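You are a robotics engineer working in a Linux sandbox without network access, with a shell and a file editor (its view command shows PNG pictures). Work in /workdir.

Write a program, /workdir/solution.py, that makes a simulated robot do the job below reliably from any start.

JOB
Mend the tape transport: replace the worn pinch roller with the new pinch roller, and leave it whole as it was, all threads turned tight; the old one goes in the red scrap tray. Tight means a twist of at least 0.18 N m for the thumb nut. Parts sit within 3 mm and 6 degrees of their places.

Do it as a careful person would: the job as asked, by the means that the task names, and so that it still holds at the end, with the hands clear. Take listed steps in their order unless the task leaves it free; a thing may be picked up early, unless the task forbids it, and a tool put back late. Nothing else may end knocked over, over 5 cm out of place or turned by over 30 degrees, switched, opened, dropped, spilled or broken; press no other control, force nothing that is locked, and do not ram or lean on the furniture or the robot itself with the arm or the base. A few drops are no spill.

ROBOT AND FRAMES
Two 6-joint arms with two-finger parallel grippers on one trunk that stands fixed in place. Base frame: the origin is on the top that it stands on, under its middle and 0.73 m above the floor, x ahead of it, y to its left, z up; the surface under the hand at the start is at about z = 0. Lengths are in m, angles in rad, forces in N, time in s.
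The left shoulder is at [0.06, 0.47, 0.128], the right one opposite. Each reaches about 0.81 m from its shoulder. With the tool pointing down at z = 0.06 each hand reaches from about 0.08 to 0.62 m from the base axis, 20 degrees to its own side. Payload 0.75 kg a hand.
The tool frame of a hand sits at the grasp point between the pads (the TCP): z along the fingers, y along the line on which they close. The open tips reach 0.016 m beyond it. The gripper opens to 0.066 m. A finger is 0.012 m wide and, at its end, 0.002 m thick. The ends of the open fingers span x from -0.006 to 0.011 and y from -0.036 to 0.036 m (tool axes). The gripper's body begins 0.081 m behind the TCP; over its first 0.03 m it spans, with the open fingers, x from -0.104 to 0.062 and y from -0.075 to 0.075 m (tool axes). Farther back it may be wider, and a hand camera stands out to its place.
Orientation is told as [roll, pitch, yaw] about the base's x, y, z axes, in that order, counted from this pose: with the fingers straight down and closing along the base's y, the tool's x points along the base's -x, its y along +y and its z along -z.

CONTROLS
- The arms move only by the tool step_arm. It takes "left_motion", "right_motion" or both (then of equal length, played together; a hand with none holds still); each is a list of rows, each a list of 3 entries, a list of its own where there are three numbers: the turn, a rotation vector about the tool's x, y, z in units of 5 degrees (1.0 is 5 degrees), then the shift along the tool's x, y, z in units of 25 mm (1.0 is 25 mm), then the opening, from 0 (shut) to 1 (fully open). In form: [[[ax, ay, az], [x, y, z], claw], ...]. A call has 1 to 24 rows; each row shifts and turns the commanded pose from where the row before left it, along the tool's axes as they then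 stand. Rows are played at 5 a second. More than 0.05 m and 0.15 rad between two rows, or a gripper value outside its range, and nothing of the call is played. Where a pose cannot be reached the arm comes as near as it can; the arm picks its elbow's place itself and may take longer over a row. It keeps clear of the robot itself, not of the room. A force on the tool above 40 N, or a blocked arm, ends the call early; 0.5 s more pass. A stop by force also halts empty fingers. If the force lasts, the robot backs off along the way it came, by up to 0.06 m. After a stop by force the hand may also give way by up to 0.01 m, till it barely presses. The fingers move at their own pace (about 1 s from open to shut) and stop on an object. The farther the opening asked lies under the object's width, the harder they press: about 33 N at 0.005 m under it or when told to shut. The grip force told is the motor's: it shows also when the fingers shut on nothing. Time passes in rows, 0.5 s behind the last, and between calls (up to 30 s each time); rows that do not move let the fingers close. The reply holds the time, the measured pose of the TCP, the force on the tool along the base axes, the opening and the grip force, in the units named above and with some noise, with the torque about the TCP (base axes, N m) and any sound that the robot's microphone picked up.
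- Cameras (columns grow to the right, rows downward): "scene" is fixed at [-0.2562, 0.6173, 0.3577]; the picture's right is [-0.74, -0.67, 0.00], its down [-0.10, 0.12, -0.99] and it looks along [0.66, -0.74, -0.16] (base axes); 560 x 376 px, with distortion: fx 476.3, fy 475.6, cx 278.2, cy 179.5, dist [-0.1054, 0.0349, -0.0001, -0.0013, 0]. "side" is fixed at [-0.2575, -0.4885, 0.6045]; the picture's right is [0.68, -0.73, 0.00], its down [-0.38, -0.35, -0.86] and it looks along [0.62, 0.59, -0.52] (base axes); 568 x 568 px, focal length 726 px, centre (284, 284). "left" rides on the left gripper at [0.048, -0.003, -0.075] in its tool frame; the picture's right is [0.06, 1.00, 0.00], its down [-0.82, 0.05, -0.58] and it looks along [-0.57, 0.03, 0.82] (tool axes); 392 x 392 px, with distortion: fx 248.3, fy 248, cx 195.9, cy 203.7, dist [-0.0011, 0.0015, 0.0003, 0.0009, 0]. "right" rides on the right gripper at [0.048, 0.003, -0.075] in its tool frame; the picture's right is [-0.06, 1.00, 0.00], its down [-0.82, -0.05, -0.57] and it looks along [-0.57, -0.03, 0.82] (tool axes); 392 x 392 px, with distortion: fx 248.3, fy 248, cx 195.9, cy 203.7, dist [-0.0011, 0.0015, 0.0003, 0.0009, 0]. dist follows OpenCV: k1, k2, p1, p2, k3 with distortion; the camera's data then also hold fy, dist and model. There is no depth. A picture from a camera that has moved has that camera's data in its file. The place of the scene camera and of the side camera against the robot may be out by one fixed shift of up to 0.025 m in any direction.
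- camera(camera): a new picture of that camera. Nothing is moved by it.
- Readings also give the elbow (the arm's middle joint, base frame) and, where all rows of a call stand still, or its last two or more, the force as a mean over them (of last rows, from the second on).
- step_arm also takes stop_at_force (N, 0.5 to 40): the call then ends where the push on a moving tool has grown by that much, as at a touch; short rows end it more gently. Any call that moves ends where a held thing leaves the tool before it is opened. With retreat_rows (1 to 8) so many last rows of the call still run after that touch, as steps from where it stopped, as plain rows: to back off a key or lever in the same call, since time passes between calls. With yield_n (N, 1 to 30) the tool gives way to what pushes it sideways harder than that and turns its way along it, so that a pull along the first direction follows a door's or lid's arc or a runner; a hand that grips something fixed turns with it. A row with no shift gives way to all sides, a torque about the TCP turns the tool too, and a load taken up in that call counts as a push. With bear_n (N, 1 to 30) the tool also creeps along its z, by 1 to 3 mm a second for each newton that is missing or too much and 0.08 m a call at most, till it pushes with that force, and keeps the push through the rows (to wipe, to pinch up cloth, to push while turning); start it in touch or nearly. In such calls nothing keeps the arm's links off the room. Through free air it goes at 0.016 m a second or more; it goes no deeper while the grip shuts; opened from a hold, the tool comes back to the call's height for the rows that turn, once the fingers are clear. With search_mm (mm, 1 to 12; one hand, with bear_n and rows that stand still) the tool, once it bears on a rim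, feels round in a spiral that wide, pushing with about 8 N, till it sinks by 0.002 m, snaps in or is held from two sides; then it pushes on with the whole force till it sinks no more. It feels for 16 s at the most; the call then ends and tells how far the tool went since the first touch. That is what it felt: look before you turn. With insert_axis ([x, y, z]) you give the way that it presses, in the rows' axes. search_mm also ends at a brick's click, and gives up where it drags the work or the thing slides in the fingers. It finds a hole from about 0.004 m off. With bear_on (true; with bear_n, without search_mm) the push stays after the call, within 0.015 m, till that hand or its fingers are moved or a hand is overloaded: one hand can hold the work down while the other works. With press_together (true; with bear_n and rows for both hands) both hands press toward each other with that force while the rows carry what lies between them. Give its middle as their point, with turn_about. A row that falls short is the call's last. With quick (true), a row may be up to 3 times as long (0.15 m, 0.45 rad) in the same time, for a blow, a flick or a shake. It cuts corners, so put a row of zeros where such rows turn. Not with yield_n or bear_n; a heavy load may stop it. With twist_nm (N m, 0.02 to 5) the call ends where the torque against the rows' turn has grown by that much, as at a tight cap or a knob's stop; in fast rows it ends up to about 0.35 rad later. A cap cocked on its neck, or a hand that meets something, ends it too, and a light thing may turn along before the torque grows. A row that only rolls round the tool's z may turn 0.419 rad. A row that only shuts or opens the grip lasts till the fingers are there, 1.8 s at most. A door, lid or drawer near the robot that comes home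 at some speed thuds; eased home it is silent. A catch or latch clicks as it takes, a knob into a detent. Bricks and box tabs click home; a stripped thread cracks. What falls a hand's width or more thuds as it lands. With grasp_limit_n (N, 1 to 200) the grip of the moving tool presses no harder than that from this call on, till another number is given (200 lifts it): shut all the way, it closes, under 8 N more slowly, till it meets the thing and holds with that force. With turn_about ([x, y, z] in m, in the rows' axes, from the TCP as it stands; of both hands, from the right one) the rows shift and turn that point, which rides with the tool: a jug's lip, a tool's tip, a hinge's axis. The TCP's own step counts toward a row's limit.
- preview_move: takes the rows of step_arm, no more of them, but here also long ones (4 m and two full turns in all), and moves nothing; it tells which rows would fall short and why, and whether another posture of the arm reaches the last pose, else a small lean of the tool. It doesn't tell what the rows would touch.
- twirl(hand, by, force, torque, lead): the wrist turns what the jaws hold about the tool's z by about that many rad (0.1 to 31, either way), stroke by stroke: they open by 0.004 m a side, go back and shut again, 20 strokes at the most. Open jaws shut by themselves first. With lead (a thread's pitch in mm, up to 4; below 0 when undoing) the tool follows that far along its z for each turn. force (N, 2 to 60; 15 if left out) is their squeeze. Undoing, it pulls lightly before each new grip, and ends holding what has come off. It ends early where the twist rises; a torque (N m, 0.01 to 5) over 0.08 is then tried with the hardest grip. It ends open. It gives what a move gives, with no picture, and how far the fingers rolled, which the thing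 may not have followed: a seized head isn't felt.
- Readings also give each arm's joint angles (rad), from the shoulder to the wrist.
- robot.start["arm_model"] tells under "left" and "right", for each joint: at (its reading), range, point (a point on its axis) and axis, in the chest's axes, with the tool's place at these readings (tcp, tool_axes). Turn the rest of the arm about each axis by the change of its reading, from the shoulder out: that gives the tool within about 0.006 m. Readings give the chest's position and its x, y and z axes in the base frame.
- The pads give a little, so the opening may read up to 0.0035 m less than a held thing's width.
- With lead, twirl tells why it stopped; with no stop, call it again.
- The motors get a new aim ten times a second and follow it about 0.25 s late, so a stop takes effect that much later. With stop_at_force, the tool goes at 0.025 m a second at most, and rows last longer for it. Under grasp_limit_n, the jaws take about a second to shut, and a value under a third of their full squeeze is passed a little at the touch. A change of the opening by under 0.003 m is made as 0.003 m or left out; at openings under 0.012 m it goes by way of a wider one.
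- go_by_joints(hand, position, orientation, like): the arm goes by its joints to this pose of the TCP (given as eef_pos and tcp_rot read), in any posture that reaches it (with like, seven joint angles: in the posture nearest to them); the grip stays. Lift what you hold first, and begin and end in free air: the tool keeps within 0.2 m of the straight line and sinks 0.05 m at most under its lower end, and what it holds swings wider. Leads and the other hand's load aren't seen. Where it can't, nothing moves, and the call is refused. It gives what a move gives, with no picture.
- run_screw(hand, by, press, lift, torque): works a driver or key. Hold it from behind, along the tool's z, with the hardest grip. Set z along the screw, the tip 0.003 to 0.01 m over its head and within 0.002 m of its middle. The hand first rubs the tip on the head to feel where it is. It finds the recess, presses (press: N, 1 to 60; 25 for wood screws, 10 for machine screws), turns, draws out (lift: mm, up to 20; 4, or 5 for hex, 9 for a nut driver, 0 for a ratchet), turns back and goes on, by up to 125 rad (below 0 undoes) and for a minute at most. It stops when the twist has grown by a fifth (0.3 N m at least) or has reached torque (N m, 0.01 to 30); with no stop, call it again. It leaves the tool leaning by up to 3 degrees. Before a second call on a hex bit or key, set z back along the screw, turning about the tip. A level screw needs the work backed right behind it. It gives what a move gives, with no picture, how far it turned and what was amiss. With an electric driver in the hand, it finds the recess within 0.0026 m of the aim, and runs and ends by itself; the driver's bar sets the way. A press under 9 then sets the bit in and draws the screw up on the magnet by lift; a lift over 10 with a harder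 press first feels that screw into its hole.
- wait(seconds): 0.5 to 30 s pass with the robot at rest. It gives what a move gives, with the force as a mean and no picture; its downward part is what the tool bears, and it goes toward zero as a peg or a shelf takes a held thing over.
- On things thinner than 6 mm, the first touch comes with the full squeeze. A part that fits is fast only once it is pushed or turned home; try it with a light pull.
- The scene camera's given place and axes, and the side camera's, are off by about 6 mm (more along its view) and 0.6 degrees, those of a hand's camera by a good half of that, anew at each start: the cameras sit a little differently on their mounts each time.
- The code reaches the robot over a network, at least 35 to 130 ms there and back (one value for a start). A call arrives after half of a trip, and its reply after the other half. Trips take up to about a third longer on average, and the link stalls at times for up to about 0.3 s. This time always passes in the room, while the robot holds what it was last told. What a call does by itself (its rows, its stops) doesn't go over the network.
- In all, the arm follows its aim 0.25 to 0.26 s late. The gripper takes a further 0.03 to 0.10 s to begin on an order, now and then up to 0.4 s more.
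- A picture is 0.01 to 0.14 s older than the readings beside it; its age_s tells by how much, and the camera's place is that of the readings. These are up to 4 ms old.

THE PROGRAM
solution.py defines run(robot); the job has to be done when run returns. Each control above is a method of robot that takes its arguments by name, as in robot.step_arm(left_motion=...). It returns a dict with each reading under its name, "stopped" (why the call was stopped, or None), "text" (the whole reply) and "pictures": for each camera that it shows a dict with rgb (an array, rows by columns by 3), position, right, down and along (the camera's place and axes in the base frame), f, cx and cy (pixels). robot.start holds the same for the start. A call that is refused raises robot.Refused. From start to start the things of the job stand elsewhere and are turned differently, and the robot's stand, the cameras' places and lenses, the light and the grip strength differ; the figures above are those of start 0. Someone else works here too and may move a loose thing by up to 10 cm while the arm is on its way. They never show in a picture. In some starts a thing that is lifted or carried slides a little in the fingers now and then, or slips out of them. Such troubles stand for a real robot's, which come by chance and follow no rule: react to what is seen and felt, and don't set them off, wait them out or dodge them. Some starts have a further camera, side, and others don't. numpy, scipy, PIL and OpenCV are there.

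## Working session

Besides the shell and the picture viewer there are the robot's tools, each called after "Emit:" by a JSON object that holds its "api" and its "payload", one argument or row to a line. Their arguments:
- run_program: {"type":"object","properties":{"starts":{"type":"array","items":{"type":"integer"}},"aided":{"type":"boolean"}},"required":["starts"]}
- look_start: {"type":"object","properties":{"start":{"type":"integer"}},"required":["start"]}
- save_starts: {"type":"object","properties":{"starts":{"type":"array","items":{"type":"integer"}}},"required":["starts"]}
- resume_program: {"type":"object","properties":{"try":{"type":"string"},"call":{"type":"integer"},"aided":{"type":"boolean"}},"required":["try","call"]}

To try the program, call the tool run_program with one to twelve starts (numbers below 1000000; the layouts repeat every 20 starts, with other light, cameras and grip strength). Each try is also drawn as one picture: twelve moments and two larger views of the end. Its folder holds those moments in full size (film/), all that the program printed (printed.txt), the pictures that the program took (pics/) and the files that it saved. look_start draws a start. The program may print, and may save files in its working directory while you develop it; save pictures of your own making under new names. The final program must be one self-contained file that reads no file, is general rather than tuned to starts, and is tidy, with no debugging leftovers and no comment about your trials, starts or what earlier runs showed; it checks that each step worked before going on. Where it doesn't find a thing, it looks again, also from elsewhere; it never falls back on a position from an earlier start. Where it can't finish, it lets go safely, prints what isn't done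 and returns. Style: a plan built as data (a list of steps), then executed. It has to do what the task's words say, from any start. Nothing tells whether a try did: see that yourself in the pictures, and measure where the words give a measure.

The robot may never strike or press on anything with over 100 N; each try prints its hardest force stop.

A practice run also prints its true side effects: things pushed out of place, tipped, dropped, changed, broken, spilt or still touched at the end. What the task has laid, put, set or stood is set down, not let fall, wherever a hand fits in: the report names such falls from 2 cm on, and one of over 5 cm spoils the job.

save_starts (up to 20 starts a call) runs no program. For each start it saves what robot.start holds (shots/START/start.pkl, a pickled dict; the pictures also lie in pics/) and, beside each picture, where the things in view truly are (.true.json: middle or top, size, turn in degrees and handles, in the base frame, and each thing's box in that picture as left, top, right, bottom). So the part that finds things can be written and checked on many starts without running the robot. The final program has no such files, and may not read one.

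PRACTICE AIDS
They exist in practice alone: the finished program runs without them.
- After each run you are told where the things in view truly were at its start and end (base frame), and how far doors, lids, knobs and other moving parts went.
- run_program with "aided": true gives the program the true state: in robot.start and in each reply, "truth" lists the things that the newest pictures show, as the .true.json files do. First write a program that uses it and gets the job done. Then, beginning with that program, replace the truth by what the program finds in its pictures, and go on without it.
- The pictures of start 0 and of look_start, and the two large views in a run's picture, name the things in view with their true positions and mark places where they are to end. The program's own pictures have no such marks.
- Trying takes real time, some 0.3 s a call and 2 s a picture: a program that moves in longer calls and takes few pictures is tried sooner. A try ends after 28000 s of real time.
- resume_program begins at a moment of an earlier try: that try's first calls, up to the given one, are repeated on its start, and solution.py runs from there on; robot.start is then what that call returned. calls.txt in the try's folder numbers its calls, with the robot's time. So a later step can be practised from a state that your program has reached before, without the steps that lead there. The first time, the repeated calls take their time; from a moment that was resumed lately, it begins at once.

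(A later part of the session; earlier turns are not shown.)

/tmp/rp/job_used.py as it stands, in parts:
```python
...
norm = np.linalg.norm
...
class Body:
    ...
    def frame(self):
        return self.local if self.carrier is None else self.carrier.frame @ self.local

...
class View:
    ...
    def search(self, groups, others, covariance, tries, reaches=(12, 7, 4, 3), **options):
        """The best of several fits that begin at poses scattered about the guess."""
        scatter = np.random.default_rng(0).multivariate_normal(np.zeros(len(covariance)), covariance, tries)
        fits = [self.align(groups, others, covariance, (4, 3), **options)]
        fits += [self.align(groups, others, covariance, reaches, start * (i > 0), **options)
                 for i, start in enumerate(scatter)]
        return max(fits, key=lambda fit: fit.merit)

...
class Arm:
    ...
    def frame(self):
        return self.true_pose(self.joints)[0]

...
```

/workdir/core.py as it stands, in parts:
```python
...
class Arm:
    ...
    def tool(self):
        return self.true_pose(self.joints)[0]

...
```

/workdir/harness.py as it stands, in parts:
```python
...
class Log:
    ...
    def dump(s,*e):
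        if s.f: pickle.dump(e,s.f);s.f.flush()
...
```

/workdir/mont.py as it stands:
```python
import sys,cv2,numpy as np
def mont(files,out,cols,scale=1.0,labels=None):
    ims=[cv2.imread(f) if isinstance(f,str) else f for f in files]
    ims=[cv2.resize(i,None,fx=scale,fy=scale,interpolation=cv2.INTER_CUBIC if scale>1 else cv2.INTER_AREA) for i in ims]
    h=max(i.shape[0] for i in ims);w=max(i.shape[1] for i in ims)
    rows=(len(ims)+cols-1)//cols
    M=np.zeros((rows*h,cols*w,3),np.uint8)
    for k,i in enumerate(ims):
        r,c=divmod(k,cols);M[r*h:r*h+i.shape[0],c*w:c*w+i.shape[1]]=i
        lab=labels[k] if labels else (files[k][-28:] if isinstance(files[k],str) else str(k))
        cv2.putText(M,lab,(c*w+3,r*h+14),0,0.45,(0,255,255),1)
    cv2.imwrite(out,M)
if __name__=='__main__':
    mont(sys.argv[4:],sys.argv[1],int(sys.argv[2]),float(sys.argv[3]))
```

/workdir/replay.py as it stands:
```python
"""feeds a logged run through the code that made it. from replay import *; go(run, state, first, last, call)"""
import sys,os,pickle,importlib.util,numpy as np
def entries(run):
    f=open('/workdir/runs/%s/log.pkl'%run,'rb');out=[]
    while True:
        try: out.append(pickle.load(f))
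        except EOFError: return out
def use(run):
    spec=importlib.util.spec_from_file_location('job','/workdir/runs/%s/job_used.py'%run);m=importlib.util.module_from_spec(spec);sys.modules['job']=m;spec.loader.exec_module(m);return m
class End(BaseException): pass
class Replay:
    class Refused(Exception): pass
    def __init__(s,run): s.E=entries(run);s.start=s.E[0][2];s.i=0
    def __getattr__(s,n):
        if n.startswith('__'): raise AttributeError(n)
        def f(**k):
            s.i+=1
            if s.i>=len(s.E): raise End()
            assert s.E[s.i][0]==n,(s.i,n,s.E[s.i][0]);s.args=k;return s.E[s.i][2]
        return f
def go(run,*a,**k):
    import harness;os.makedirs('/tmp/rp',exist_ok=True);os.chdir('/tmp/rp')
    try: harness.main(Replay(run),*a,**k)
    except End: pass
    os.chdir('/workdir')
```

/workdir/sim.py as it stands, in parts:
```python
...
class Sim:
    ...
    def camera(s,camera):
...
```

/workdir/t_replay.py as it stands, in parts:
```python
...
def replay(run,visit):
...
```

View /workdir/v/a.png

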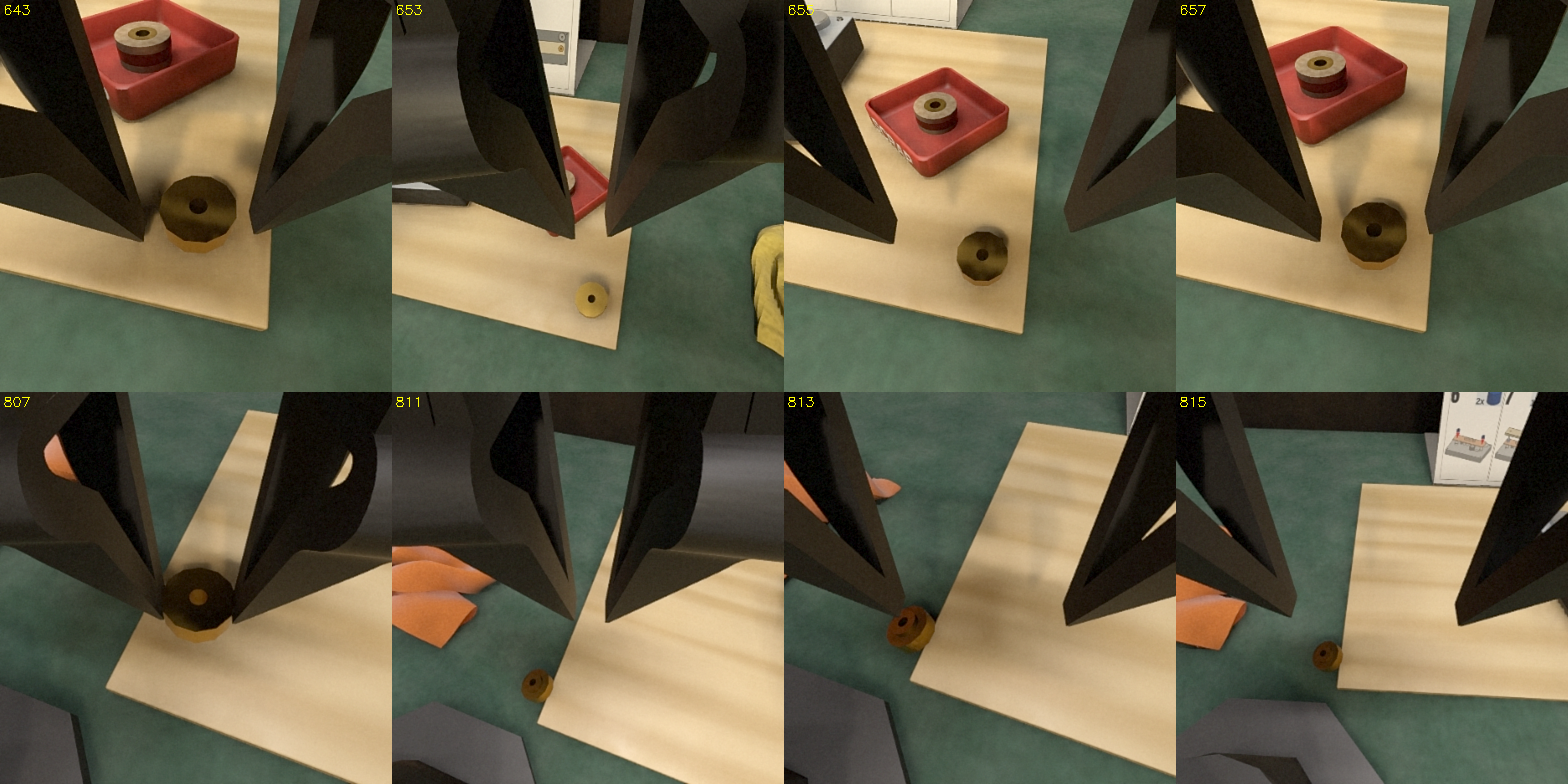

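```bash
cd /workdir
cat > /tmp/c.py <<'EOF'
import sys;sys.path.insert(0,'/workdir')
import replay,numpy as np
for s in (0,2,3,5,7,8,11,13,16,18):
    E=replay.entries('013_start%d'%s);last={};tool={}
    for n,(name,k,r) in enumerate(E):
        for side in('left','right'):
            if side+'_eef_pos' in r: tool[side]=np.array(r[side+'_eef_pos'])
        if name=='step_arm': continue
        for t in r.get('truth',[]):
            if 'centre' not in t or t['name'] in('thumb nut','cover spacer','tape guide'): continue
            c=np.array(t['centre']);p=last.get(t['name'])
            if p and np.linalg.norm(c-p[0])>.012 and min(np.linalg.norm((c-v)[:2]) for v in tool.values())>.02: print(s,t['name'],p[1],p[0],'->',n,c,t['yaw'],t['tilt'])
            last[t['name']]=(c,n)
    print(s,[(t['name'],t['centre']) for t in E[0][2]['truth'] if t['name'] in('new pinch roller','red scrap tray')])
EOF
python3 /tmp/c.py
```

```text
0 [('new pinch roller', [0.246, -0.205, 0.017]), ('red scrap tray', [0.43, -0.175, 0.02])]
2 head shield 379 [0.35  0.322 0.017] -> 382 [0.405 0.303 0.017] 0.0 0
2 [('new pinch roller', [0.259, -0.247, 0.017]), ('red scrap tray', [0.43, -0.225, 0.02])]
3 [('new pinch roller', [0.273, -0.177, 0.017]), ('red scrap tray', [0.43, -0.175, 0.02])]
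5 [('new pinch roller', [0.238, -0.05, 0.017])]
7 head shield 80 [0.335 0.09  0.088] -> 84 [0.328 0.07  0.088] -81.0 0
7 head cover 80 [0.335 0.09  0.105] -> 84 [0.328 0.07  0.105] -81.0 0
7 tape transport 80 [0.335 0.09  0.066] -> 84 [0.329 0.07  0.066] -82.0 0
7 [('new pinch roller', [0.166, -0.161, 0.014]), ('red scrap tray', [0.314, -0.156, 0.02])]
8 [('new pinch roller', [0.232, -0.111, 0.017]), ('red scrap tray', [0.43, -0.125, 0.02])]
11 [('new pinch roller', [0.138, -0.001, 0.008])]
13 [('new pinch roller', [0.141, -0.127, 0.008]), ('red scrap tray', [0.286, -0.186, 0.02])]
16 [('new pinch roller', [0.211, -0.123, 0.017]), ('red scrap tray', [0.352, -0.13, 0.02])]
18 [('new pinch roller', [0.166, -0.184, 0.014]), ('red scrap tray', [0.293, -0.203, 0.02])]
```

```bash
cd /workdir; cat > /tmp/d.py <<'EOF'
import re,glob,numpy as np,collections,sys
np.set_printoptions(precision=1,suppress=True)
H=collections.defaultdict(list);A=collections.defaultdict(list);C=collections.defaultdict(list);G=collections.defaultdict(list)
for f in glob.glob('runs/%s_start*/log.txt'%sys.argv[1]):
    for l in open(f):
        m=re.search(r'held (.*) True sup ([\d.]+).*at \[(.*?)\].*foot (-?\d+)',l)
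        if m: H[m[1].split()[-1] if 'roller' not in m[1] else m[1]].append((float(m[2]),float(m[3].split()[2])-int(m[4])))
        m=re.search(r'accept (.*) True \[\(([\d.]+), (\d+)\).*col (\S+) (\S+) (\S+)',l)
        if m: C[m[1].split()[-1] if 'roller' not in m[1] else m[1]].append([float(x) for x in m.groups()[1:]])
        m=re.search(r'gap (.*) (-?[\d.]+) sup ([\d.]+)',l)
        if m: G[m[1].split()[-1]].append(float(m[2]))
np.set_printoptions(precision=2,suppress=True,linewidth=200)
for k,v in H.items(): v=np.array(v);print('held',k,len(v),'sup',np.percentile(v[:,0],[2,50]),'dz',np.percentile(v[:,1],[2,16,50,84,98]))
for k,v in C.items(): v=np.array(v);print('loose',k,len(v),'sup',np.percentile(v[:,0],[2,50]),'red',np.percentile(v[:,2],[1,10,50,90,99]),'blue',np.percentile(v[:,3],[1,10,50,90,99]),'bright',np.percentile(v[:,4],[1,50,99]))
for k,v in G.items(): print('gap',k,np.array(sorted(v)))
EOF
python3 /tmp/d.py 013
```

```text
held nut 122 sup [0.82 0.98] dz [-0.16  0.3   0.65  1.2   2.36]
held cover 61 sup [0.96 1.  ] dz [-0.28  0.1   0.4   1.24  2.3 ]
held spacer 150 sup [0.88 1.  ] dz [-1.4 -0.9 -0.4  0.1  1. ]
held shield 91 sup [0.87 0.96] dz [0.06 0.3  1.3  2.86 8.76]
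held worn roller 39 sup [0.78 0.97] dz [-2.02 -0.79  0.1   1.29  2.61]
held new roller 73 sup [0.81 0.95] dz [-0.36  0.1   0.5   1.05  6.07]
held cap 38 sup [0.91 0.97] dz [-4.3  -3.82 -2.25 -0.48  0.1 ]
loose tray 24 sup [0.76 0.91] red [0.4  0.45 0.59 0.98 0.99] blue [0.04 0.07 0.26 0.34 0.36] bright [-1.71 -1.14 -0.45]
loose new roller 46 sup [0.79 0.95] red [-0.14 -0.12 -0.08 -0.02  0.03] blue [0.09 0.19 0.24 0.3  0.37] bright [-2.39 -1.7  -0.53]
loose nut 68 sup [0.8  0.91] red [0.14 0.19 0.27 0.35 0.47] blue [-0.98 -0.94 -0.76 -0.37 -0.24] bright [-2.77 -2.2  -1.19]
loose cover 23 sup [0.99 1.  ] red [-0.12 -0.11 -0.1  -0.08 -0.07] blue [0.19 0.2  0.21 0.23 0.24] bright [-0.14  0.16  0.24]
loose spacer 48 sup [0.98 1.  ] red [-0.96 -0.88 -0.79 -0.69 -0.63] blue [0.86 0.88 0.95 1.04 1.07] bright [-1.66 -1.33 -0.94]
loose shield 29 sup [0.92 0.97] red [0.28 0.3  0.33 0.38 0.4 ] blue [-0.42 -0.37 -0.26 -0.2  -0.18] bright [-1.22 -0.66 -0.23]
loose worn roller 30 sup [0.74 0.88] red [0.01 0.04 0.09 0.11 0.14] blue [-0.15 -0.1  -0.04  0.02  0.09] bright [-1.6  -0.91 -0.5 ]
loose cap 25 sup [0.74 0.89] red [-0.16 -0.12 -0.08  0.05  0.06] blue [-0.14 -0.06  0.09  0.2   0.25] bright [-2.43 -1.64 -1.07]
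gap roller [0.  0.1 0.1 0.2 0.2 0.2 0.2 0.4]
gap cap [-1.5 -1.3 -1.  -0.2 -0.1  0.2  0.5  0.5  0.7  0.7  0.7  0.7  1.2  1.8  5.1  5.5]
gap shield [0.4 0.5 0.7 0.7 0.7 1.  1.2]
gap spacer [-0.6 -0.3 -0.1 -0.1 -0.1 -0.1 -0.1 -0.1 -0.   0.2  0.2  0.2  0.5  1.3]
gap cover [0.1 0.1 0.3 0.4 0.7 0.7 0.9]
gap nut [-0.8 -0.4 -0.2 -0.   0.   0.1  0.1  0.1  0.1  0.2  0.3  0.3  0.4]
```

```bash
cd /workdir; cat > /tmp/e.py <<'EOF'
import sys,re;sys.path.insert(0,'/workdir')
import replay,numpy as np,cv2
from mont import mont
ims=[];lab=[]
for s in (0,2,3,7,8,13):
    run='013_start%d'%s;E=replay.entries(run);txt=open('runs/%s/log.txt'%run).read()
    cs=[int(x) for x in re.findall(r'c(\d+) t\d+ +held cap',txt)];gs=[int(x) for x in re.findall(r'c(\d+) t\d+ +gap cap',txt)]
    for c,box in ((cs[0],(136,150,256,270)),(cs[1],(136,150,256,270)),(gs[0],(136,210,256,330)),(gs[1%len(gs)],(136,210,256,330))) if gs else ((cs[0],(136,150,256,270)),(cs[1],(136,150,256,270))):
        im=E[c][2]['pictures'][E[c][1]['camera']]['rgb'][::-1,::-1,::-1];x0,y0,x1,y1=box
        ims.append(np.uint8(255*(im[y0:y1,x0:x1]/255.)**.6));lab.append('%d c%d'%(s,c))
mont(ims,'v/a.png',8,1.65,lab)
EOF
python3 /tmp/e.py
```

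```text
(no output)
```

View /workdir/v/a.png

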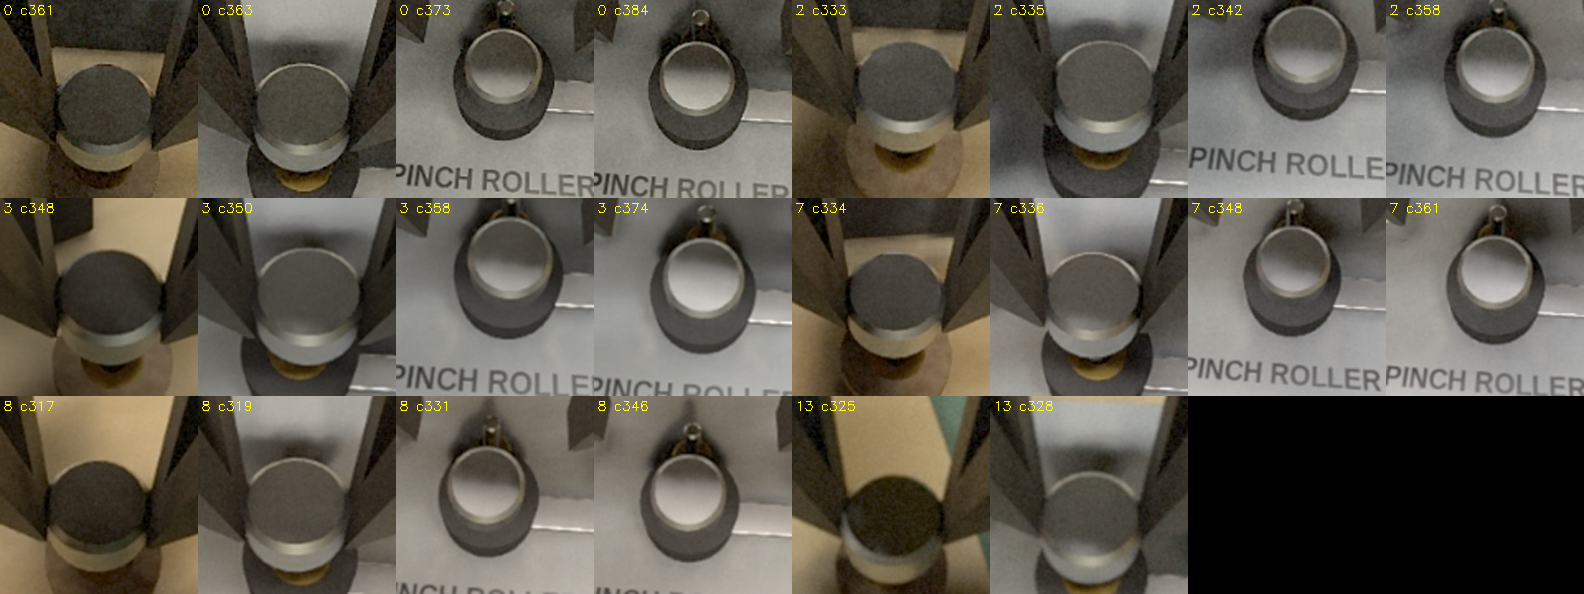

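```bash
cd /workdir; mkdir -p data; cat > dump.py <<'EOF'
"python3 dump.py RUN : replays a run, writes data/RUN.pkl = list of looks with beliefs and truth"
import sys,os,pickle,numpy as np,replay
run=sys.argv[1];job=replay.use(run);import harness
out=[];old=job.Job.look;oi=harness.install
def name(c): return None if c is None else getattr(c,'name',None) or c.side
def state(W): return {b.name:(name(b.carrier),b.frame.copy(),getattr(b,'untouched',None)) for b in [W.board,W.deck,W.tray,*W.parts.values()]}
def look(self,arm):
    before=state(self.world);pic=[]
    try: v=old(self,arm)
    except job.Trouble: raise
    L=harness.L;r=L.robot.E[L.n][2]
    out.append(dict(run=run,n=L.n,side=arm.side,camera=v.camera.copy(),opening=arm.opening,mount=arm.mount.copy(),tool=arm.frame.copy(),before=before,after=state(self.world),truth=r.get('truth'),picture=r['pictures'][arm.side]))
    return v
job.Job.look=look
replay.go(run)
pickle.dump(out,open('/workdir/data/%s.pkl'%run,'wb'));print(run,len(out))
EOF
unset OMP_NUM_THREADS; nproc; free -g | head -2; df -h /workdir | tail -1; export OMP_NUM_THREADS=1; time (for s in 0 2 3 5 7 8 11 13 16 18; do echo 013_start$s; done | xargs -P 4 -n 1 python3 dump.py 2>&1 | grep 013_)
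```

```text
2
               total        used        free      shared  buff/cache   available
Mem:               3           0           2           0           1           3
/dev/vda        252G  4.2G   77G   6% /
013_start3 170
013_start0 181
013_start5 160
013_start2 173
013_start11 82
013_start13 92
013_start8 166
013_start16 26
013_start7 243
013_start18 198
real	1m40.916s
user	3m5.416s
sys	0m2.931s
```

```bash
cd /workdir; for s in 0 2 3 5 7 8 11 13 18; do echo -n "$s: "; awk '/STEP 11/{on=1} on&&/gripped/{g=1;printf "grip %s | ",$NF} g&&/touch/{printf "%s(%s) ",$NF,$(NF-2)} g&&/pop/{printf "POP "} g&&/lift/{exit}' runs/013_start$s/log.txt; echo; done; for s in 0 2 3 5 7 8 18; do echo -n "$s: "; awk '/STEP 13/{on=1} on&&/snap/{printf "SNAP "} /STEP 14/{g=1} g&&/touch/{printf "%s(%s) ",$NF,$(NF-2)} g&&/check_s/{exit}' runs/013_start$s/log.txt; echo; done
for s in 0 2 3 5 7 8 18; do echo -n "$s: "; awk '/ enter /{name=$5" "$6; n=0; on=1} on&&/touch/{n++} on&&(/let_go|turned|TROUBLE/){printf "%s:%d, ",name,n; on=0}' runs/013_start$s/log.txt; echo; done
```

```text
0: grip 33.0 | 10(]) 13(66.9]) POP 8(71.3]) 8(71.7]) 8(74.2]) 11(80.4]) 7(80.8]) 
2: grip 33.2 | POP 6(68.9]) 6(70.9]) 2(70.9]) 6(71.2]) 6(76.6]) 4(77.6]) 
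3: grip 33.4 | POP 6(70.9]) 6(]) 4(75.7]) 8(78.4]) 7(78.9]) 
5: grip 32.2 | POP 11(70.6]) 9(]) 9(80.4]) 8(80.8]) 
7: grip 30.6 | POP 4(72.7]) 5(75.2]) 0(]) 2(81.4]) 3(81.2]) 
8: grip 30.5 | 12(66.8]) POP 10(71.7]) 11(76.1]) 11(81.6]) 8(82.1]) 
11: grip 33.0 | POP 8(71.7]) 6(73.7]) 10(77.1]) 8(80.5]) 6(80.9]) 
13: grip 32.5 | POP 8(70.2]) 10(71.2]) 12(72.5]) 11(74.8]) 10(79.1]) 7(79.3]) 
18: grip 32.9 | 11(67.4]) 14(67.4]) POP 9(72.4]) 11(75.3]) 11(]) 7(78.5]) 
0: -12(94.3]) -10(93.9]) -25(93.7]) -27(93.8]) SNAP -0(92.7]) 
2: -2(97.3]) -6(93.6]) -16(93.4]) SNAP -22(92.4]) -0(92.3]) 
3: -7(94.2]) -18(92.9]) SNAP -24(91.7]) -30(91.6]) -0(92.4]) 
5: -9(95.8]) -12(94.3]) SNAP -25(93.3]) -27(93.3]) -33(93.2]) 
7: -8(96.6]) -10(93.8]) SNAP -26(92.6]) -33(92.6]) -0(92.7]) 
8: -13(]) -15(93.8]) -23(93.7]) SNAP -32(92.6]) -35(92.7]) 
18: -2(93.9]) -10(93.6]) -15(93.3]) SNAP -21(92.4]) -27(92.3]) 
0: new roller:4, cap :1, shield :5, right spacer:6, left spacer:3, cover :3, right nut:2, left nut:3, 
2: new roller:4, cap :1, shield :3, right spacer:3, left spacer:3, cover :6, right nut:2, left nut:2, 
3: new roller:3, cap :1, shield :4, right spacer:3, left spacer:4, cover :2, right nut:2, left nut:2, 
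5: new roller:3, cap :1, shield :3, right spacer:3, left spacer:3, cover :2, right nut:2, left nut:2, 
7: new roller:3, cap :1, shield :2, shield :0, shield :4, right spacer:3, left spacer:3, cover :3, right nut:6, left nut:0, 
8: new roller:3, cap :1, shield :4, right spacer:3, left spacer:3, cover :2, right nut:3, left nut:2, 
18: new roller:3, cap :1, shield :10, right spacer:10, left spacer:4, cover :2, right nut:3, left nut:2, 
```

```bash
cd /workdir; cat sim.py; cat ed.py; cat build.sh
```

```text
"""offline stand-in: kinematic arms, painted pictures, crude contacts. python3 sim.py LAYOUT [first last step]"""
import pickle,sys,os,json,glob,time,numpy as np
sys.path.insert(0,'/workdir')
import job
from job import *
COL={'board':(200,170,110),'tape transport':(70,72,78)}
def truths(n):
    T={}
    for f in glob.glob('/workdir/shots/%d/pics/*.true.json'%n):
        for t in json.load(open(f))['things']:
            if 'centre' in t:T[t['name']]=t
    return T
class Sim:
    class Refused(Exception): pass
    def __init__(s,n):
        s.start=pickle.load(open('/workdir/shots/%d/start.pkl'%n,'rb'));T=truths(n);rng=s.rng=np.random.default_rng(n)
        s.A={h:Arm(s,h) for h in('left','right')};s.W=W=World(s.A);s.t=0;s.calls=0;s.pics=0
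        c=T['tape transport']['centre'];W.board.put(level(c[0],c[1],0));W.deck.put(level(c[0],c[1],0))
        t=T.get('red scrap tray',dict(centre=(.43,c[1]-.265),foot_top_z=[.009],yaw=-90));W.tray.put(level(*t['centre'][:2],t['foot_top_z'][0],np.radians(t['yaw']+90)),W.board)
        t=T['new pinch roller'];W.parts['new roller'].put(level(*t['centre'][:2],.009 if t['foot_top_z'][0]>.005 else 0),W.board)
        for a in s.A.values():
            a.errors[:6]=rng.multivariate_normal(np.zeros(6),a.first_doubt()[:6,:6]*.6);a.cmd=a.told.copy();a.held=None
        s.turns={'left nut':0.,'right nut':0.};s.cap_fast=True;s.r=dict(s.start);s.slips={}
    def on_pins(s,p,frame):
        l=inv(s.W.deck.frame)@frame
        pins=np.array([p.seat[:2,3]] if p.round else list(STUDS.values()))
        if 'nut' in p.name or 'spacer' in p.name: pins=np.array(list(STUDS.values()))
        h=carry(l,p.holes);d=max(norm(pins-x[:2],axis=1).min() for x in h)
        return d,h[:,2].min()
    def lowest(s,p,frame,was):
        "lowest allowed height of the underside"
        d,z=s.on_pins(p,frame)
        if d<.012:
            inside=was<p.entries[0]-.001
            if d<.0012 or inside:
                if 'nut' in p.name: return .111+min(s.turns[p.name],6.15)*.001
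                return p.seat[2,3]+(.0012 if p.name=='cap' and not s.cap_fast else 0)
            return p.entries[0]
        x,y,_=carry(inv(s.W.board.frame),frame[:3,3])
        return s.W.floor_at(p,x,y)
    def row(s,a,cl,k):
        qc,ok=a.solve(a.forward,a.cmd,a.joints);assert ok
        assert abs(qc[5])<3.08,qc
        q=np.clip(a.joints,qc-DEAD_BAND,qc+DEAD_BAND);p=a.held;stop=None;z0=a.frame[2,3]
        if (q<a.limits[:,0]).any() or (q>a.limits[:,1]).any(): print('LIMIT',a.side,q)
        f,J=a.true_pose(q);force=(f[2,3]-z0)/(J[2]**2/STIFFNESS).sum()
        if p is not None:
            was=s.on_pins(p,p.frame)[1];d=s.on_pins(p,p.frame)[0];dz=0;z=s.on_pins(p,f@p.local)[1]
            if 'nut' in p.name and d<.003 and was<.1175:
                t=s.turns[p.name];dt=-a.roll_sense*(q[5]-a.joints[5])/TURN
                if t+dt<0:
                    tq=-(t+dt)*TURN*10.4;dt=-t;q[5]=a.joints[5]-a.roll_sense*dt*TURN;s.torque[p.name]=max(s.torque.get(p.name,0),tq)
                    if tq>k.get('twist_nm',9): stop='the torque grew by the amount asked'
                s.turns[p.name]=min(t+dt,6.15)
                if s.turns[p.name]<6.14: dz=.111+s.turns[p.name]*.001-z;p.local[2,3]-=dz;dz=0
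            elif 'roller' in p.name and d<.003 and s.W.parts['cap'].carrier is s.W.deck and s.cap_fast:
                if force>15: s.cap_fast=False;c=s.W.parts['cap'];c.carrier,c.local=p,level(0,0,p.height)
                else: dz=was-z
            if 'nut' in p.name and d<.003 and s.turns[p.name]<6.14 and abs(f[2,3]-z0)>.002:
                p.local=inv(a.frame)@p.frame;p.local[2,3]-=(f[2,3]-z0)*0;dz=z0-f[2,3]
                p.local=inv(a.frame)@pose(carry(s.W.deck.frame,(*p.seat[:2,3],.111+s.turns[p.name]*.001)),p.frame[:3,:3])
            elif not dz: dz=max(0,s.lowest(p,f@p.local,was)-z)
            side=np.zeros(3)
            if was<p.entries[0]-.001 and d<.003:
                side=(p.frame-a.true_pose(q)[0]@p.local)[:3,3]*(1,1,0)
            if dz or side.any(): q=a.solve(a.true_pose,nudged(a.true_pose(q)[0],np.r_[side+(0,0,dz),0,0,0]),q)[0]
        elif a.opening<.003:
            c=s.W.parts['cap'];tip=carry(inv(c.frame),carry(f,(.004,0,TIP)))
            if norm(tip[:2])<.04 and tip[2]<c.height:
                if -force>15: s.cap_fast=True;c.local=c.seat;tip=carry(inv(c.frame),carry(f,(.004,0,TIP)))
                q=a.solve(a.true_pose,raised(f,max(0,c.height-tip[2])),q)[0]
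        a.joints=q;want=cl*.066
        if a.held is not None and want>a.held.width+.001: s.drop(a)
        if a.held is None and want<a.opening:
            for p in sorted(s.W.parts.values(),key=lambda p:-p.frame[2,3]):
                l=inv(a.frame)@p.frame
                if p.carrier not in s.A.values() and want<p.width<a.opening+.001 and abs(l[0,3]-.004)<.01 and abs(l[1,3])<.006 and -.008<l[2,3]-TIP<p.height:
                    l[1,3]=0;p.carrier,p.local,a.held=a,l,p;s.say('took',p.name,(l[:3,3]*1e3).round(1));break
        a.opening=a.held.width if a.held is not None else want
        if a.held is not None and a.held.name in s.slips and a.held.frame[2,3]<.1 and s.on_pins(a.held,a.held.frame)[0]>s.slips[a.held.name]:
            del s.slips[a.held.name];s.drop(a);a.opening=want;stop='the held thing left the tool'
        pts=carry(a.frame,gripper_points(a.opening))
        for b in s.W.bodies():
            if b is not a.held and b.distance(pts).min()<-.002: s.say('COLLISION',a.side,b.name,round(b.distance(pts).min(),4))
        if a.held is not None:
            pts=carry(a.held.frame,a.held.top_points((1,))*(1,1,0))
            for b in s.W.bodies():
                if b is not a.held and b.distance(pts).min()<-.002: s.say('LOAD COLLISION',a.held.name,b.name,round(b.distance(pts).min(),4))
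        return stop
    torque={};last=None
    def say(s,*a):
        if a[:3]!=s.last and not(a[0] in('took','left') and 'nut' in a[1] and 0<s.turns[a[1]]<6.14): print('   sim t=%.0f'%s.t,*a,flush=True)
        s.last=a[:3]
    def drop(s,a):
        p=a.held;a.held=None;d,z=s.on_pins(p,p.frame);low=s.lowest(p,p.frame,z);f=p.frame;p.carrier=s.W.board
        s.say('left',p.name,'fall %.1f mm'%((z-low)*1e3),'off pin %.1f'%(d*1e3),f[:3,3].round(3))
        if d<.012: l=inv(s.W.deck.frame)@f;p.carrier,p.local=s.W.deck,level(*p.seat[:2,3],low,yaw_of(l) if p.round else round(yaw_of(l)/np.pi)*np.pi)
        else: p.put(level(*f[:2,3],low,yaw_of(f)),s.W.board)
    def step_arm(s,**k):
        r=dict(s.r);r['stopped']=None;r['text']='';s.calls+=1;s.t+=.6;r['pictures']={}
        for h,a in s.A.items():
            rows=k.get(h+'_motion')
            if not rows: continue
            assert len(rows)<=24
            for tr,sh,cl in rows:
                tr=np.radians(np.array(tr)*5);sh=np.array(sh)*.025;assert 0<=cl<=1
                if norm(sh)>.05 or norm(tr)>(.419 if not sh.any() and not tr[:2].any() else .15): raise s.Refused('row %s %s'%(tr,sh))
                s.t+=.2 if tr.any() or sh.any() or abs(cl*.066-a.opening)<.003 else .7
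                a.cmd=a.cmd@pose(sh,turn(tr));r['stopped']=s.row(a,cl,k)
                if r['stopped']: a.cmd=a.forward(a.joints)[0];break
            f=a.forward(a.joints)[0];r[h+'_eef_pos']=f[:3,3];r[h+'_tcp_rot']=Rotation.from_matrix(f[:3,:3]@DOWN).as_euler('xyz')
            r[h+'_joint angles']=np.insert(a.joints,2,0);r[h+'_gripper_width']=a.opening
        r['t']=s.t;s.r=r;return r
    def camera(s,camera):
        a=s.A[camera];p=dict(s.start['pictures'][camera]);c=a.forward(a.joints)[0]@a.mount;s.calls+=1;s.pics+=1;s.t+=.15
        p.update(position=c[:3,3],right=c[:3,0],down=c[:3,1],along=c[:3,2]);v=View(p);v.camera=a.frame@a.mount
        im=np.zeros((784,784,3),np.uint8)+np.uint8((40,80,60));S=[]
        for b in s.W.bodies():
            col=np.array(COL.get(b.name) or np.array(COL['board'])*np.exp((b.tint[0],0,b.tint[1]))*{'cover':1.1,'cap':.8,'shield':.45}.get(b.name,.25 if 'roller' in b.name else .5))
            for i,sh in enumerate(b.shapes):
                if isinstance(sh,Rim): continue
                if isinstance(sh,Disc): an=np.linspace(0,TURN,40);u=np.c_[np.cos(an),np.sin(an)];xy=sh.middle+sh.radius*u;foot=sh.foot
                else:
                    co=np.array([sh.low[:2],(sh.low[0],sh.high[1]),sh.high[:2],(sh.high[0],sh.low[1]),sh.low[:2]]);xy=np.vstack([np.linspace(co[j],co[j+1],30) for j in range(4)]);foot=sh.low[2]
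                P=lambda xy,z:carry(b.frame,np.c_[xy,np.full(len(xy),z)])
                k=1 if i==0 else 1.3 if b is s.W.tray else 2 if b is s.W.deck else .4
                S.append((P(xy,sh.top)[:,2].mean()-(.02 if b is s.W.deck and i==0 else 0),[(np.vstack([P(xy,foot),P(xy,sh.top)]),col*k*.55),(P(xy,sh.top),col*k)]+[(P(sh.middle+r*u,sh.top),col*(2.2 if col.mean()<60 else .3)) for r in getattr(sh,'rings',())]))
        for _,polys in sorted(S,key=lambda e:e[0]):
            for pts,col in polys:
                q=carry(inv(v.camera),pts);q=q[q[:,2]>.012]
                if len(q)>2: cv2.fillConvexPoly(im,cv2.convexHull(np.round(((v.centre+v.focal*q[:,:2]/q[:,2:])*2+.5)*16).astype(np.int32)),np.clip(col,0,255).tolist(),8,4)
        p['rgb']=np.clip(cv2.resize(im,(392,392),interpolation=cv2.INTER_AREA)+s.rng.normal(0,2,(392,392,3)),0,255).astype(np.uint8);p['dist']=np.zeros(5)
        s.pic=p['rgb'];return {'pictures':{camera:p}}
def nofingers(self,view): self.mount=self.told_mount.copy()
Arm.find_fingers=nofingers
if __name__=='__main__':
    np.set_printoptions(precision=3,suppress=True,linewidth=200)
    n=int(sys.argv[1]);first=int(sys.argv[2]) if len(sys.argv)>2 else 0
    if first: S,J=pickle.load(open('/tmp/sim%d_%d.pkl'%(n,first),'rb'))
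    else: S=Sim(n);J=Job(S)
    for e in sys.argv[3:]: exec(e)
    for i,step in list(enumerate(PLAN))[first:]:
        pickle.dump((S,J),open('/tmp/sim%d_%d.pkl'%(n,i),'wb'));t,c,p,w=S.t,S.calls,S.pics,time.time()
        ok=J.attempt(*step);print(i,step[0].__name__,*step[1:],ok,'t %.0f calls %d pics %d cpu %.0f'%(S.t-t,S.calls-c,S.pics-p,time.time()-w),flush=True)
        if not ok: cv2.imwrite('v/a.png',S.pic[::-1,::-1,::-1]);break
    print(S.t,S.calls,S.pics,S.turns,S.torque,S.cap_fast)
def edit(p,*pairs):
    p='/workdir/src/'+p if '/' not in p else p
    s=open(p).read()
    for a,b in pairs:
        assert s.count(a)==1,(s.count(a),a)
        s=s.replace(a,b)
    open(p,'w').write(s)
def cut(p,a,b,new):
    p='/workdir/src/'+p;s=open(p).read();i=s.index(a);j=s.index(b,i+1) if b else len(s)
    open(p,'w').write(s[:i]+new+s[j:])
cat /workdir/src/[a-z]_*.py > /workdir/job.py
```

```bash
cd /workdir; ls; wc -l src/*.py; cat src/a_geometry.py
```

```text
__pycache__
an1.py
an2.py
an3.py
an4.py
an5.py
an6.py
an7.py
an8.py
build.sh
core.py
data
dev.py
dump.py
ed.py
exp006.py
fake.py
harness.py
job.py
mont.py
pic.py
pics
rect.py
replay.py
runs
shots
sim.py
solution.py
src
start0
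t_calib.py
t_find.py
t_hand.py
t_replay.py
tools.py
v
viewfit.py
vis0.py
  210 src/a_geometry.py
  196 src/b_vision.py
  243 src/c_arm.py
  287 src/d_world.py
  614 src/e_job.py
 1550 total
"""Replaces the pinch roller of a tape transport, guided by the two hand cameras.

The transport, its parts and the board are models of boxes and discs, fitted to the edges in the
pictures. The same fits correct the arms' readings. The job itself is the list PLAN at the end.
"""

import cv2
import numpy as np
from scipy.linalg import block_diag
from scipy.ndimage import maximum_filter
from scipy.signal import fftconvolve
from scipy.spatial.transform import Rotation


class Trouble(Exception):
    """A step did not work."""


# ---------------------------------------------------------------- poses

DOWN = np.diag([-1.0, 1.0, -1.0])
TURN = 2 * np.pi
inv = np.linalg.inv
norm = np.linalg.norm


def turn(vector):
    return cv2.Rodrigues(np.asarray(vector, float))[0]


def turn_vector(matrix):
    return Rotation.from_matrix(matrix).as_rotvec()


def pose(position=(0, 0, 0), axes=np.eye(3)):
    result = np.eye(4)
    result[:3, :3], result[:3, 3] = axes, position
    return result


def level(x, y, z, yaw=0.0):
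    return pose((x, y, z), turn((0, 0, yaw)))


def hand(x, y, z, yaw=0.0):
    """A tool pose with the fingers straight down."""
    return level(x, y, z, yaw) @ pose(axes=DOWN)


def yaw_of(frame):
    return np.arctan2(-frame[0, 1], frame[1, 1])


def tilt_of(frame):
    return np.arccos(min(1.0, abs(frame[2, 2])))


def wrapped(angle):
    return (angle + np.pi) % TURN - np.pi


def nudged(frame, change):
    """The frame shifted by change[:3] and turned about its origin by change[3:]."""
    return pose(frame[:3, 3] + change[:3], turn(change[3:]) @ frame[:3, :3])


def raised(frame, height):
    return pose(frame[:3, 3] + (0, 0, height), frame[:3, :3])


def difference(goal, frame):
    return np.r_[goal[:3, 3] - frame[:3, 3], turn_vector(goal[:3, :3] @ frame[:3, :3].T)]


def carry(frame, points):
    return np.asarray(points) @ frame[:3, :3].T + frame[:3, 3]


def spread(shift, angle, frame=np.eye(4)):
    """Covariance of a pose from the deviations of its shifts and turns along the frame's axes."""
    axes = np.kron(np.eye(2), frame[:3, :3])
    return axes @ np.diag(np.r_[np.broadcast_to(shift, 3), np.broadcast_to(angle, 3)] ** 2) @ axes.T


# ---------------------------------------------------------------- shapes


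class Box:
    def __init__(self, x, y, size_x, size_y, foot, top, step=0.005, drawn=True):
        self.low = np.array([x - size_x / 2, y - size_y / 2, foot])
        self.high = np.array([x + size_x / 2, y + size_y / 2, top])
        self.middle, self.radius, self.top = np.array([x, y]), np.hypot(size_x, size_y) / 2, top
        self.step, self.drawn = step, drawn

    def edges(self, eye):
        """Points and directions along the edges that face the eye."""
        ends, facing = (self.low, self.high), (eye < self.low, eye > self.high)
        found = [np.zeros((0, 6))]
        for along, b, c in ((0, 1, 2), (1, 0, 2), (2, 0, 1)):
            count = max(1 if along == 2 else 5, int((self.high - self.low)[along] / self.step))
            for i, j in ((0, 0), (0, 1), (1, 0), (1, 1)):
                if facing[i][b] or facing[j][c]:
                    line = np.zeros((count, 6))
                    line[:, :3] = self.low + np.outer((np.arange(count) + 0.5) / count, self.high - self.low)
                    line[:, b], line[:, c], line[:, 3 + along] = ends[i][b], ends[j][c], 1
                    found.append(line)
        return np.vstack(found)

    def hides(self, eye, points):
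        ray = points - eye + 1e-9
        a, b = (self.low - eye) / ray, (self.high - eye) / ray
        enter, leave = np.minimum(a, b).max(1), np.maximum(a, b).min(1)
        return (enter < leave) & (enter < 0.997) & (leave > 0)

    def distance(self, points):
        return np.maximum(self.low - points, points - self.high).max(1)


class Rim(Box):
    """The outside of an open box: it is seen, but things can be in it."""

    def distance(self, points):
        return np.ones(len(points))

    def hides(self, eye, points):
        return np.zeros(len(points), bool)


class Disc:
    """An upright cylinder; rings are the radii of further circles on its top."""

    def __init__(self, x, y, radius, foot, top, rings=(), drawn=True):
        self.middle, self.radius, self.foot, self.top = np.array([x, y]), radius, foot, top
        self.rings, self.drawn = rings, drawn

    def edges(self, eye):
        def circle(radius, z, angles):
            c, s = np.cos(angles), np.sin(angles)
            return np.c_[self.middle[0] + radius * c, self.middle[1] + radius * s, z + 0 * c, -s, c, 0 * c]

        def around(radius):
            return np.linspace(0, TURN, int(6 + 2200 * radius), endpoint=False)

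        found = [circle(radius, self.top, around(radius)) for radius in (self.radius, *self.rings)]
        away = eye[:2] - self.middle
        if norm(away) > 1.2 * self.radius and self.top - self.foot > 0.002:
            toward, half = np.arctan2(away[1], away[0]), np.arccos(self.radius / norm(away))
            angles = around(self.radius) - np.pi
            found.append(circle(self.radius, self.foot, toward + angles[np.abs(angles) < half]))
            for z in np.arange(self.foot + 0.002, self.top - 0.001, 0.003):
                sides = circle(self.radius, z, toward + np.array([-half, half]))
                sides[:, 3:] = 0, 0, 1
                found.append(sides)
        return np.vstack(found)

    def hides(self, eye, points):
        ray, start = points - eye + 1e-9, eye[:2] - self.middle
        a, b = (ray[:, :2] ** 2).sum(1), ray[:, :2] @ start
        root = np.sqrt(np.maximum(b * b - a * (start @ start - (0.98 * self.radius) ** 2), 0))
        z0, z1 = (self.foot - eye[2]) / ray[:, 2], (self.top - eye[2]) / ray[:, 2]
        enter = np.maximum((-b - root) / a, np.minimum(z0, z1))
        leave = np.minimum((-b + root) / a, np.maximum(z0, z1))
        return (enter < leave) & (enter < 0.997) & (leave > 0)

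    def distance(self, points):
        return np.max([norm(points[:, :2] - self.middle, axis=1) - self.radius,
                       self.foot - points[:, 2], points[:, 2] - self.top], 0)


class Body:
    """A rigid thing. It may ride on a carrier: the board, the deck or a hand.

    `tint` is how much redder and bluer than the board its top looks, as logarithms.
    """

    def __init__(self, name, shapes, tint=None):
        self.name, self.shapes, self.tint = name, shapes, tint
        self.radius, self.height = shapes[0].radius, max(shape.top for shape in shapes)
        self.face = next(shape for shape in shapes if shape.drawn)
        self.round = isinstance(self.face, Disc)
        self.carrier, self.local = None, np.eye(4)

    @property
    def frame(self):
        return self.local if self.carrier is None else self.carrier.frame @ self.local

    def put(self, frame, carrier=None):
        self.carrier, self.local = carrier, frame if carrier is None else inv(carrier.frame) @ frame

    def edges(self, eye, frame):
        eye = carry(inv(frame), eye)
        found = np.vstack([shape.edges(eye) for shape in self.shapes if shape.drawn])
        return np.c_[carry(frame, found[:, :3]), found[:, 3:] @ frame[:3, :3].T]

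    def hides(self, eye, points, frame):
        back = inv(frame)
        eye, points = carry(back, eye), carry(back, points)
        return np.any([shape.hides(eye, points) for shape in self.shapes], 0)

    def top_points(self, scales):
        """Points on the top face, along its outline shrunk by each scale."""
        rim = self.face.edges(np.array([0, 0, 1.0]))[:, :3]
        rim = rim[norm(rim[:, :2], axis=1) > 0.9 * self.radius] if self.round else rim
        return np.vstack([rim * (scale, scale, 1) for scale in scales])

    def distance(self, points):
        points = carry(inv(self.frame), points)
        return np.min([shape.distance(points) for shape in self.shapes], 0)
```

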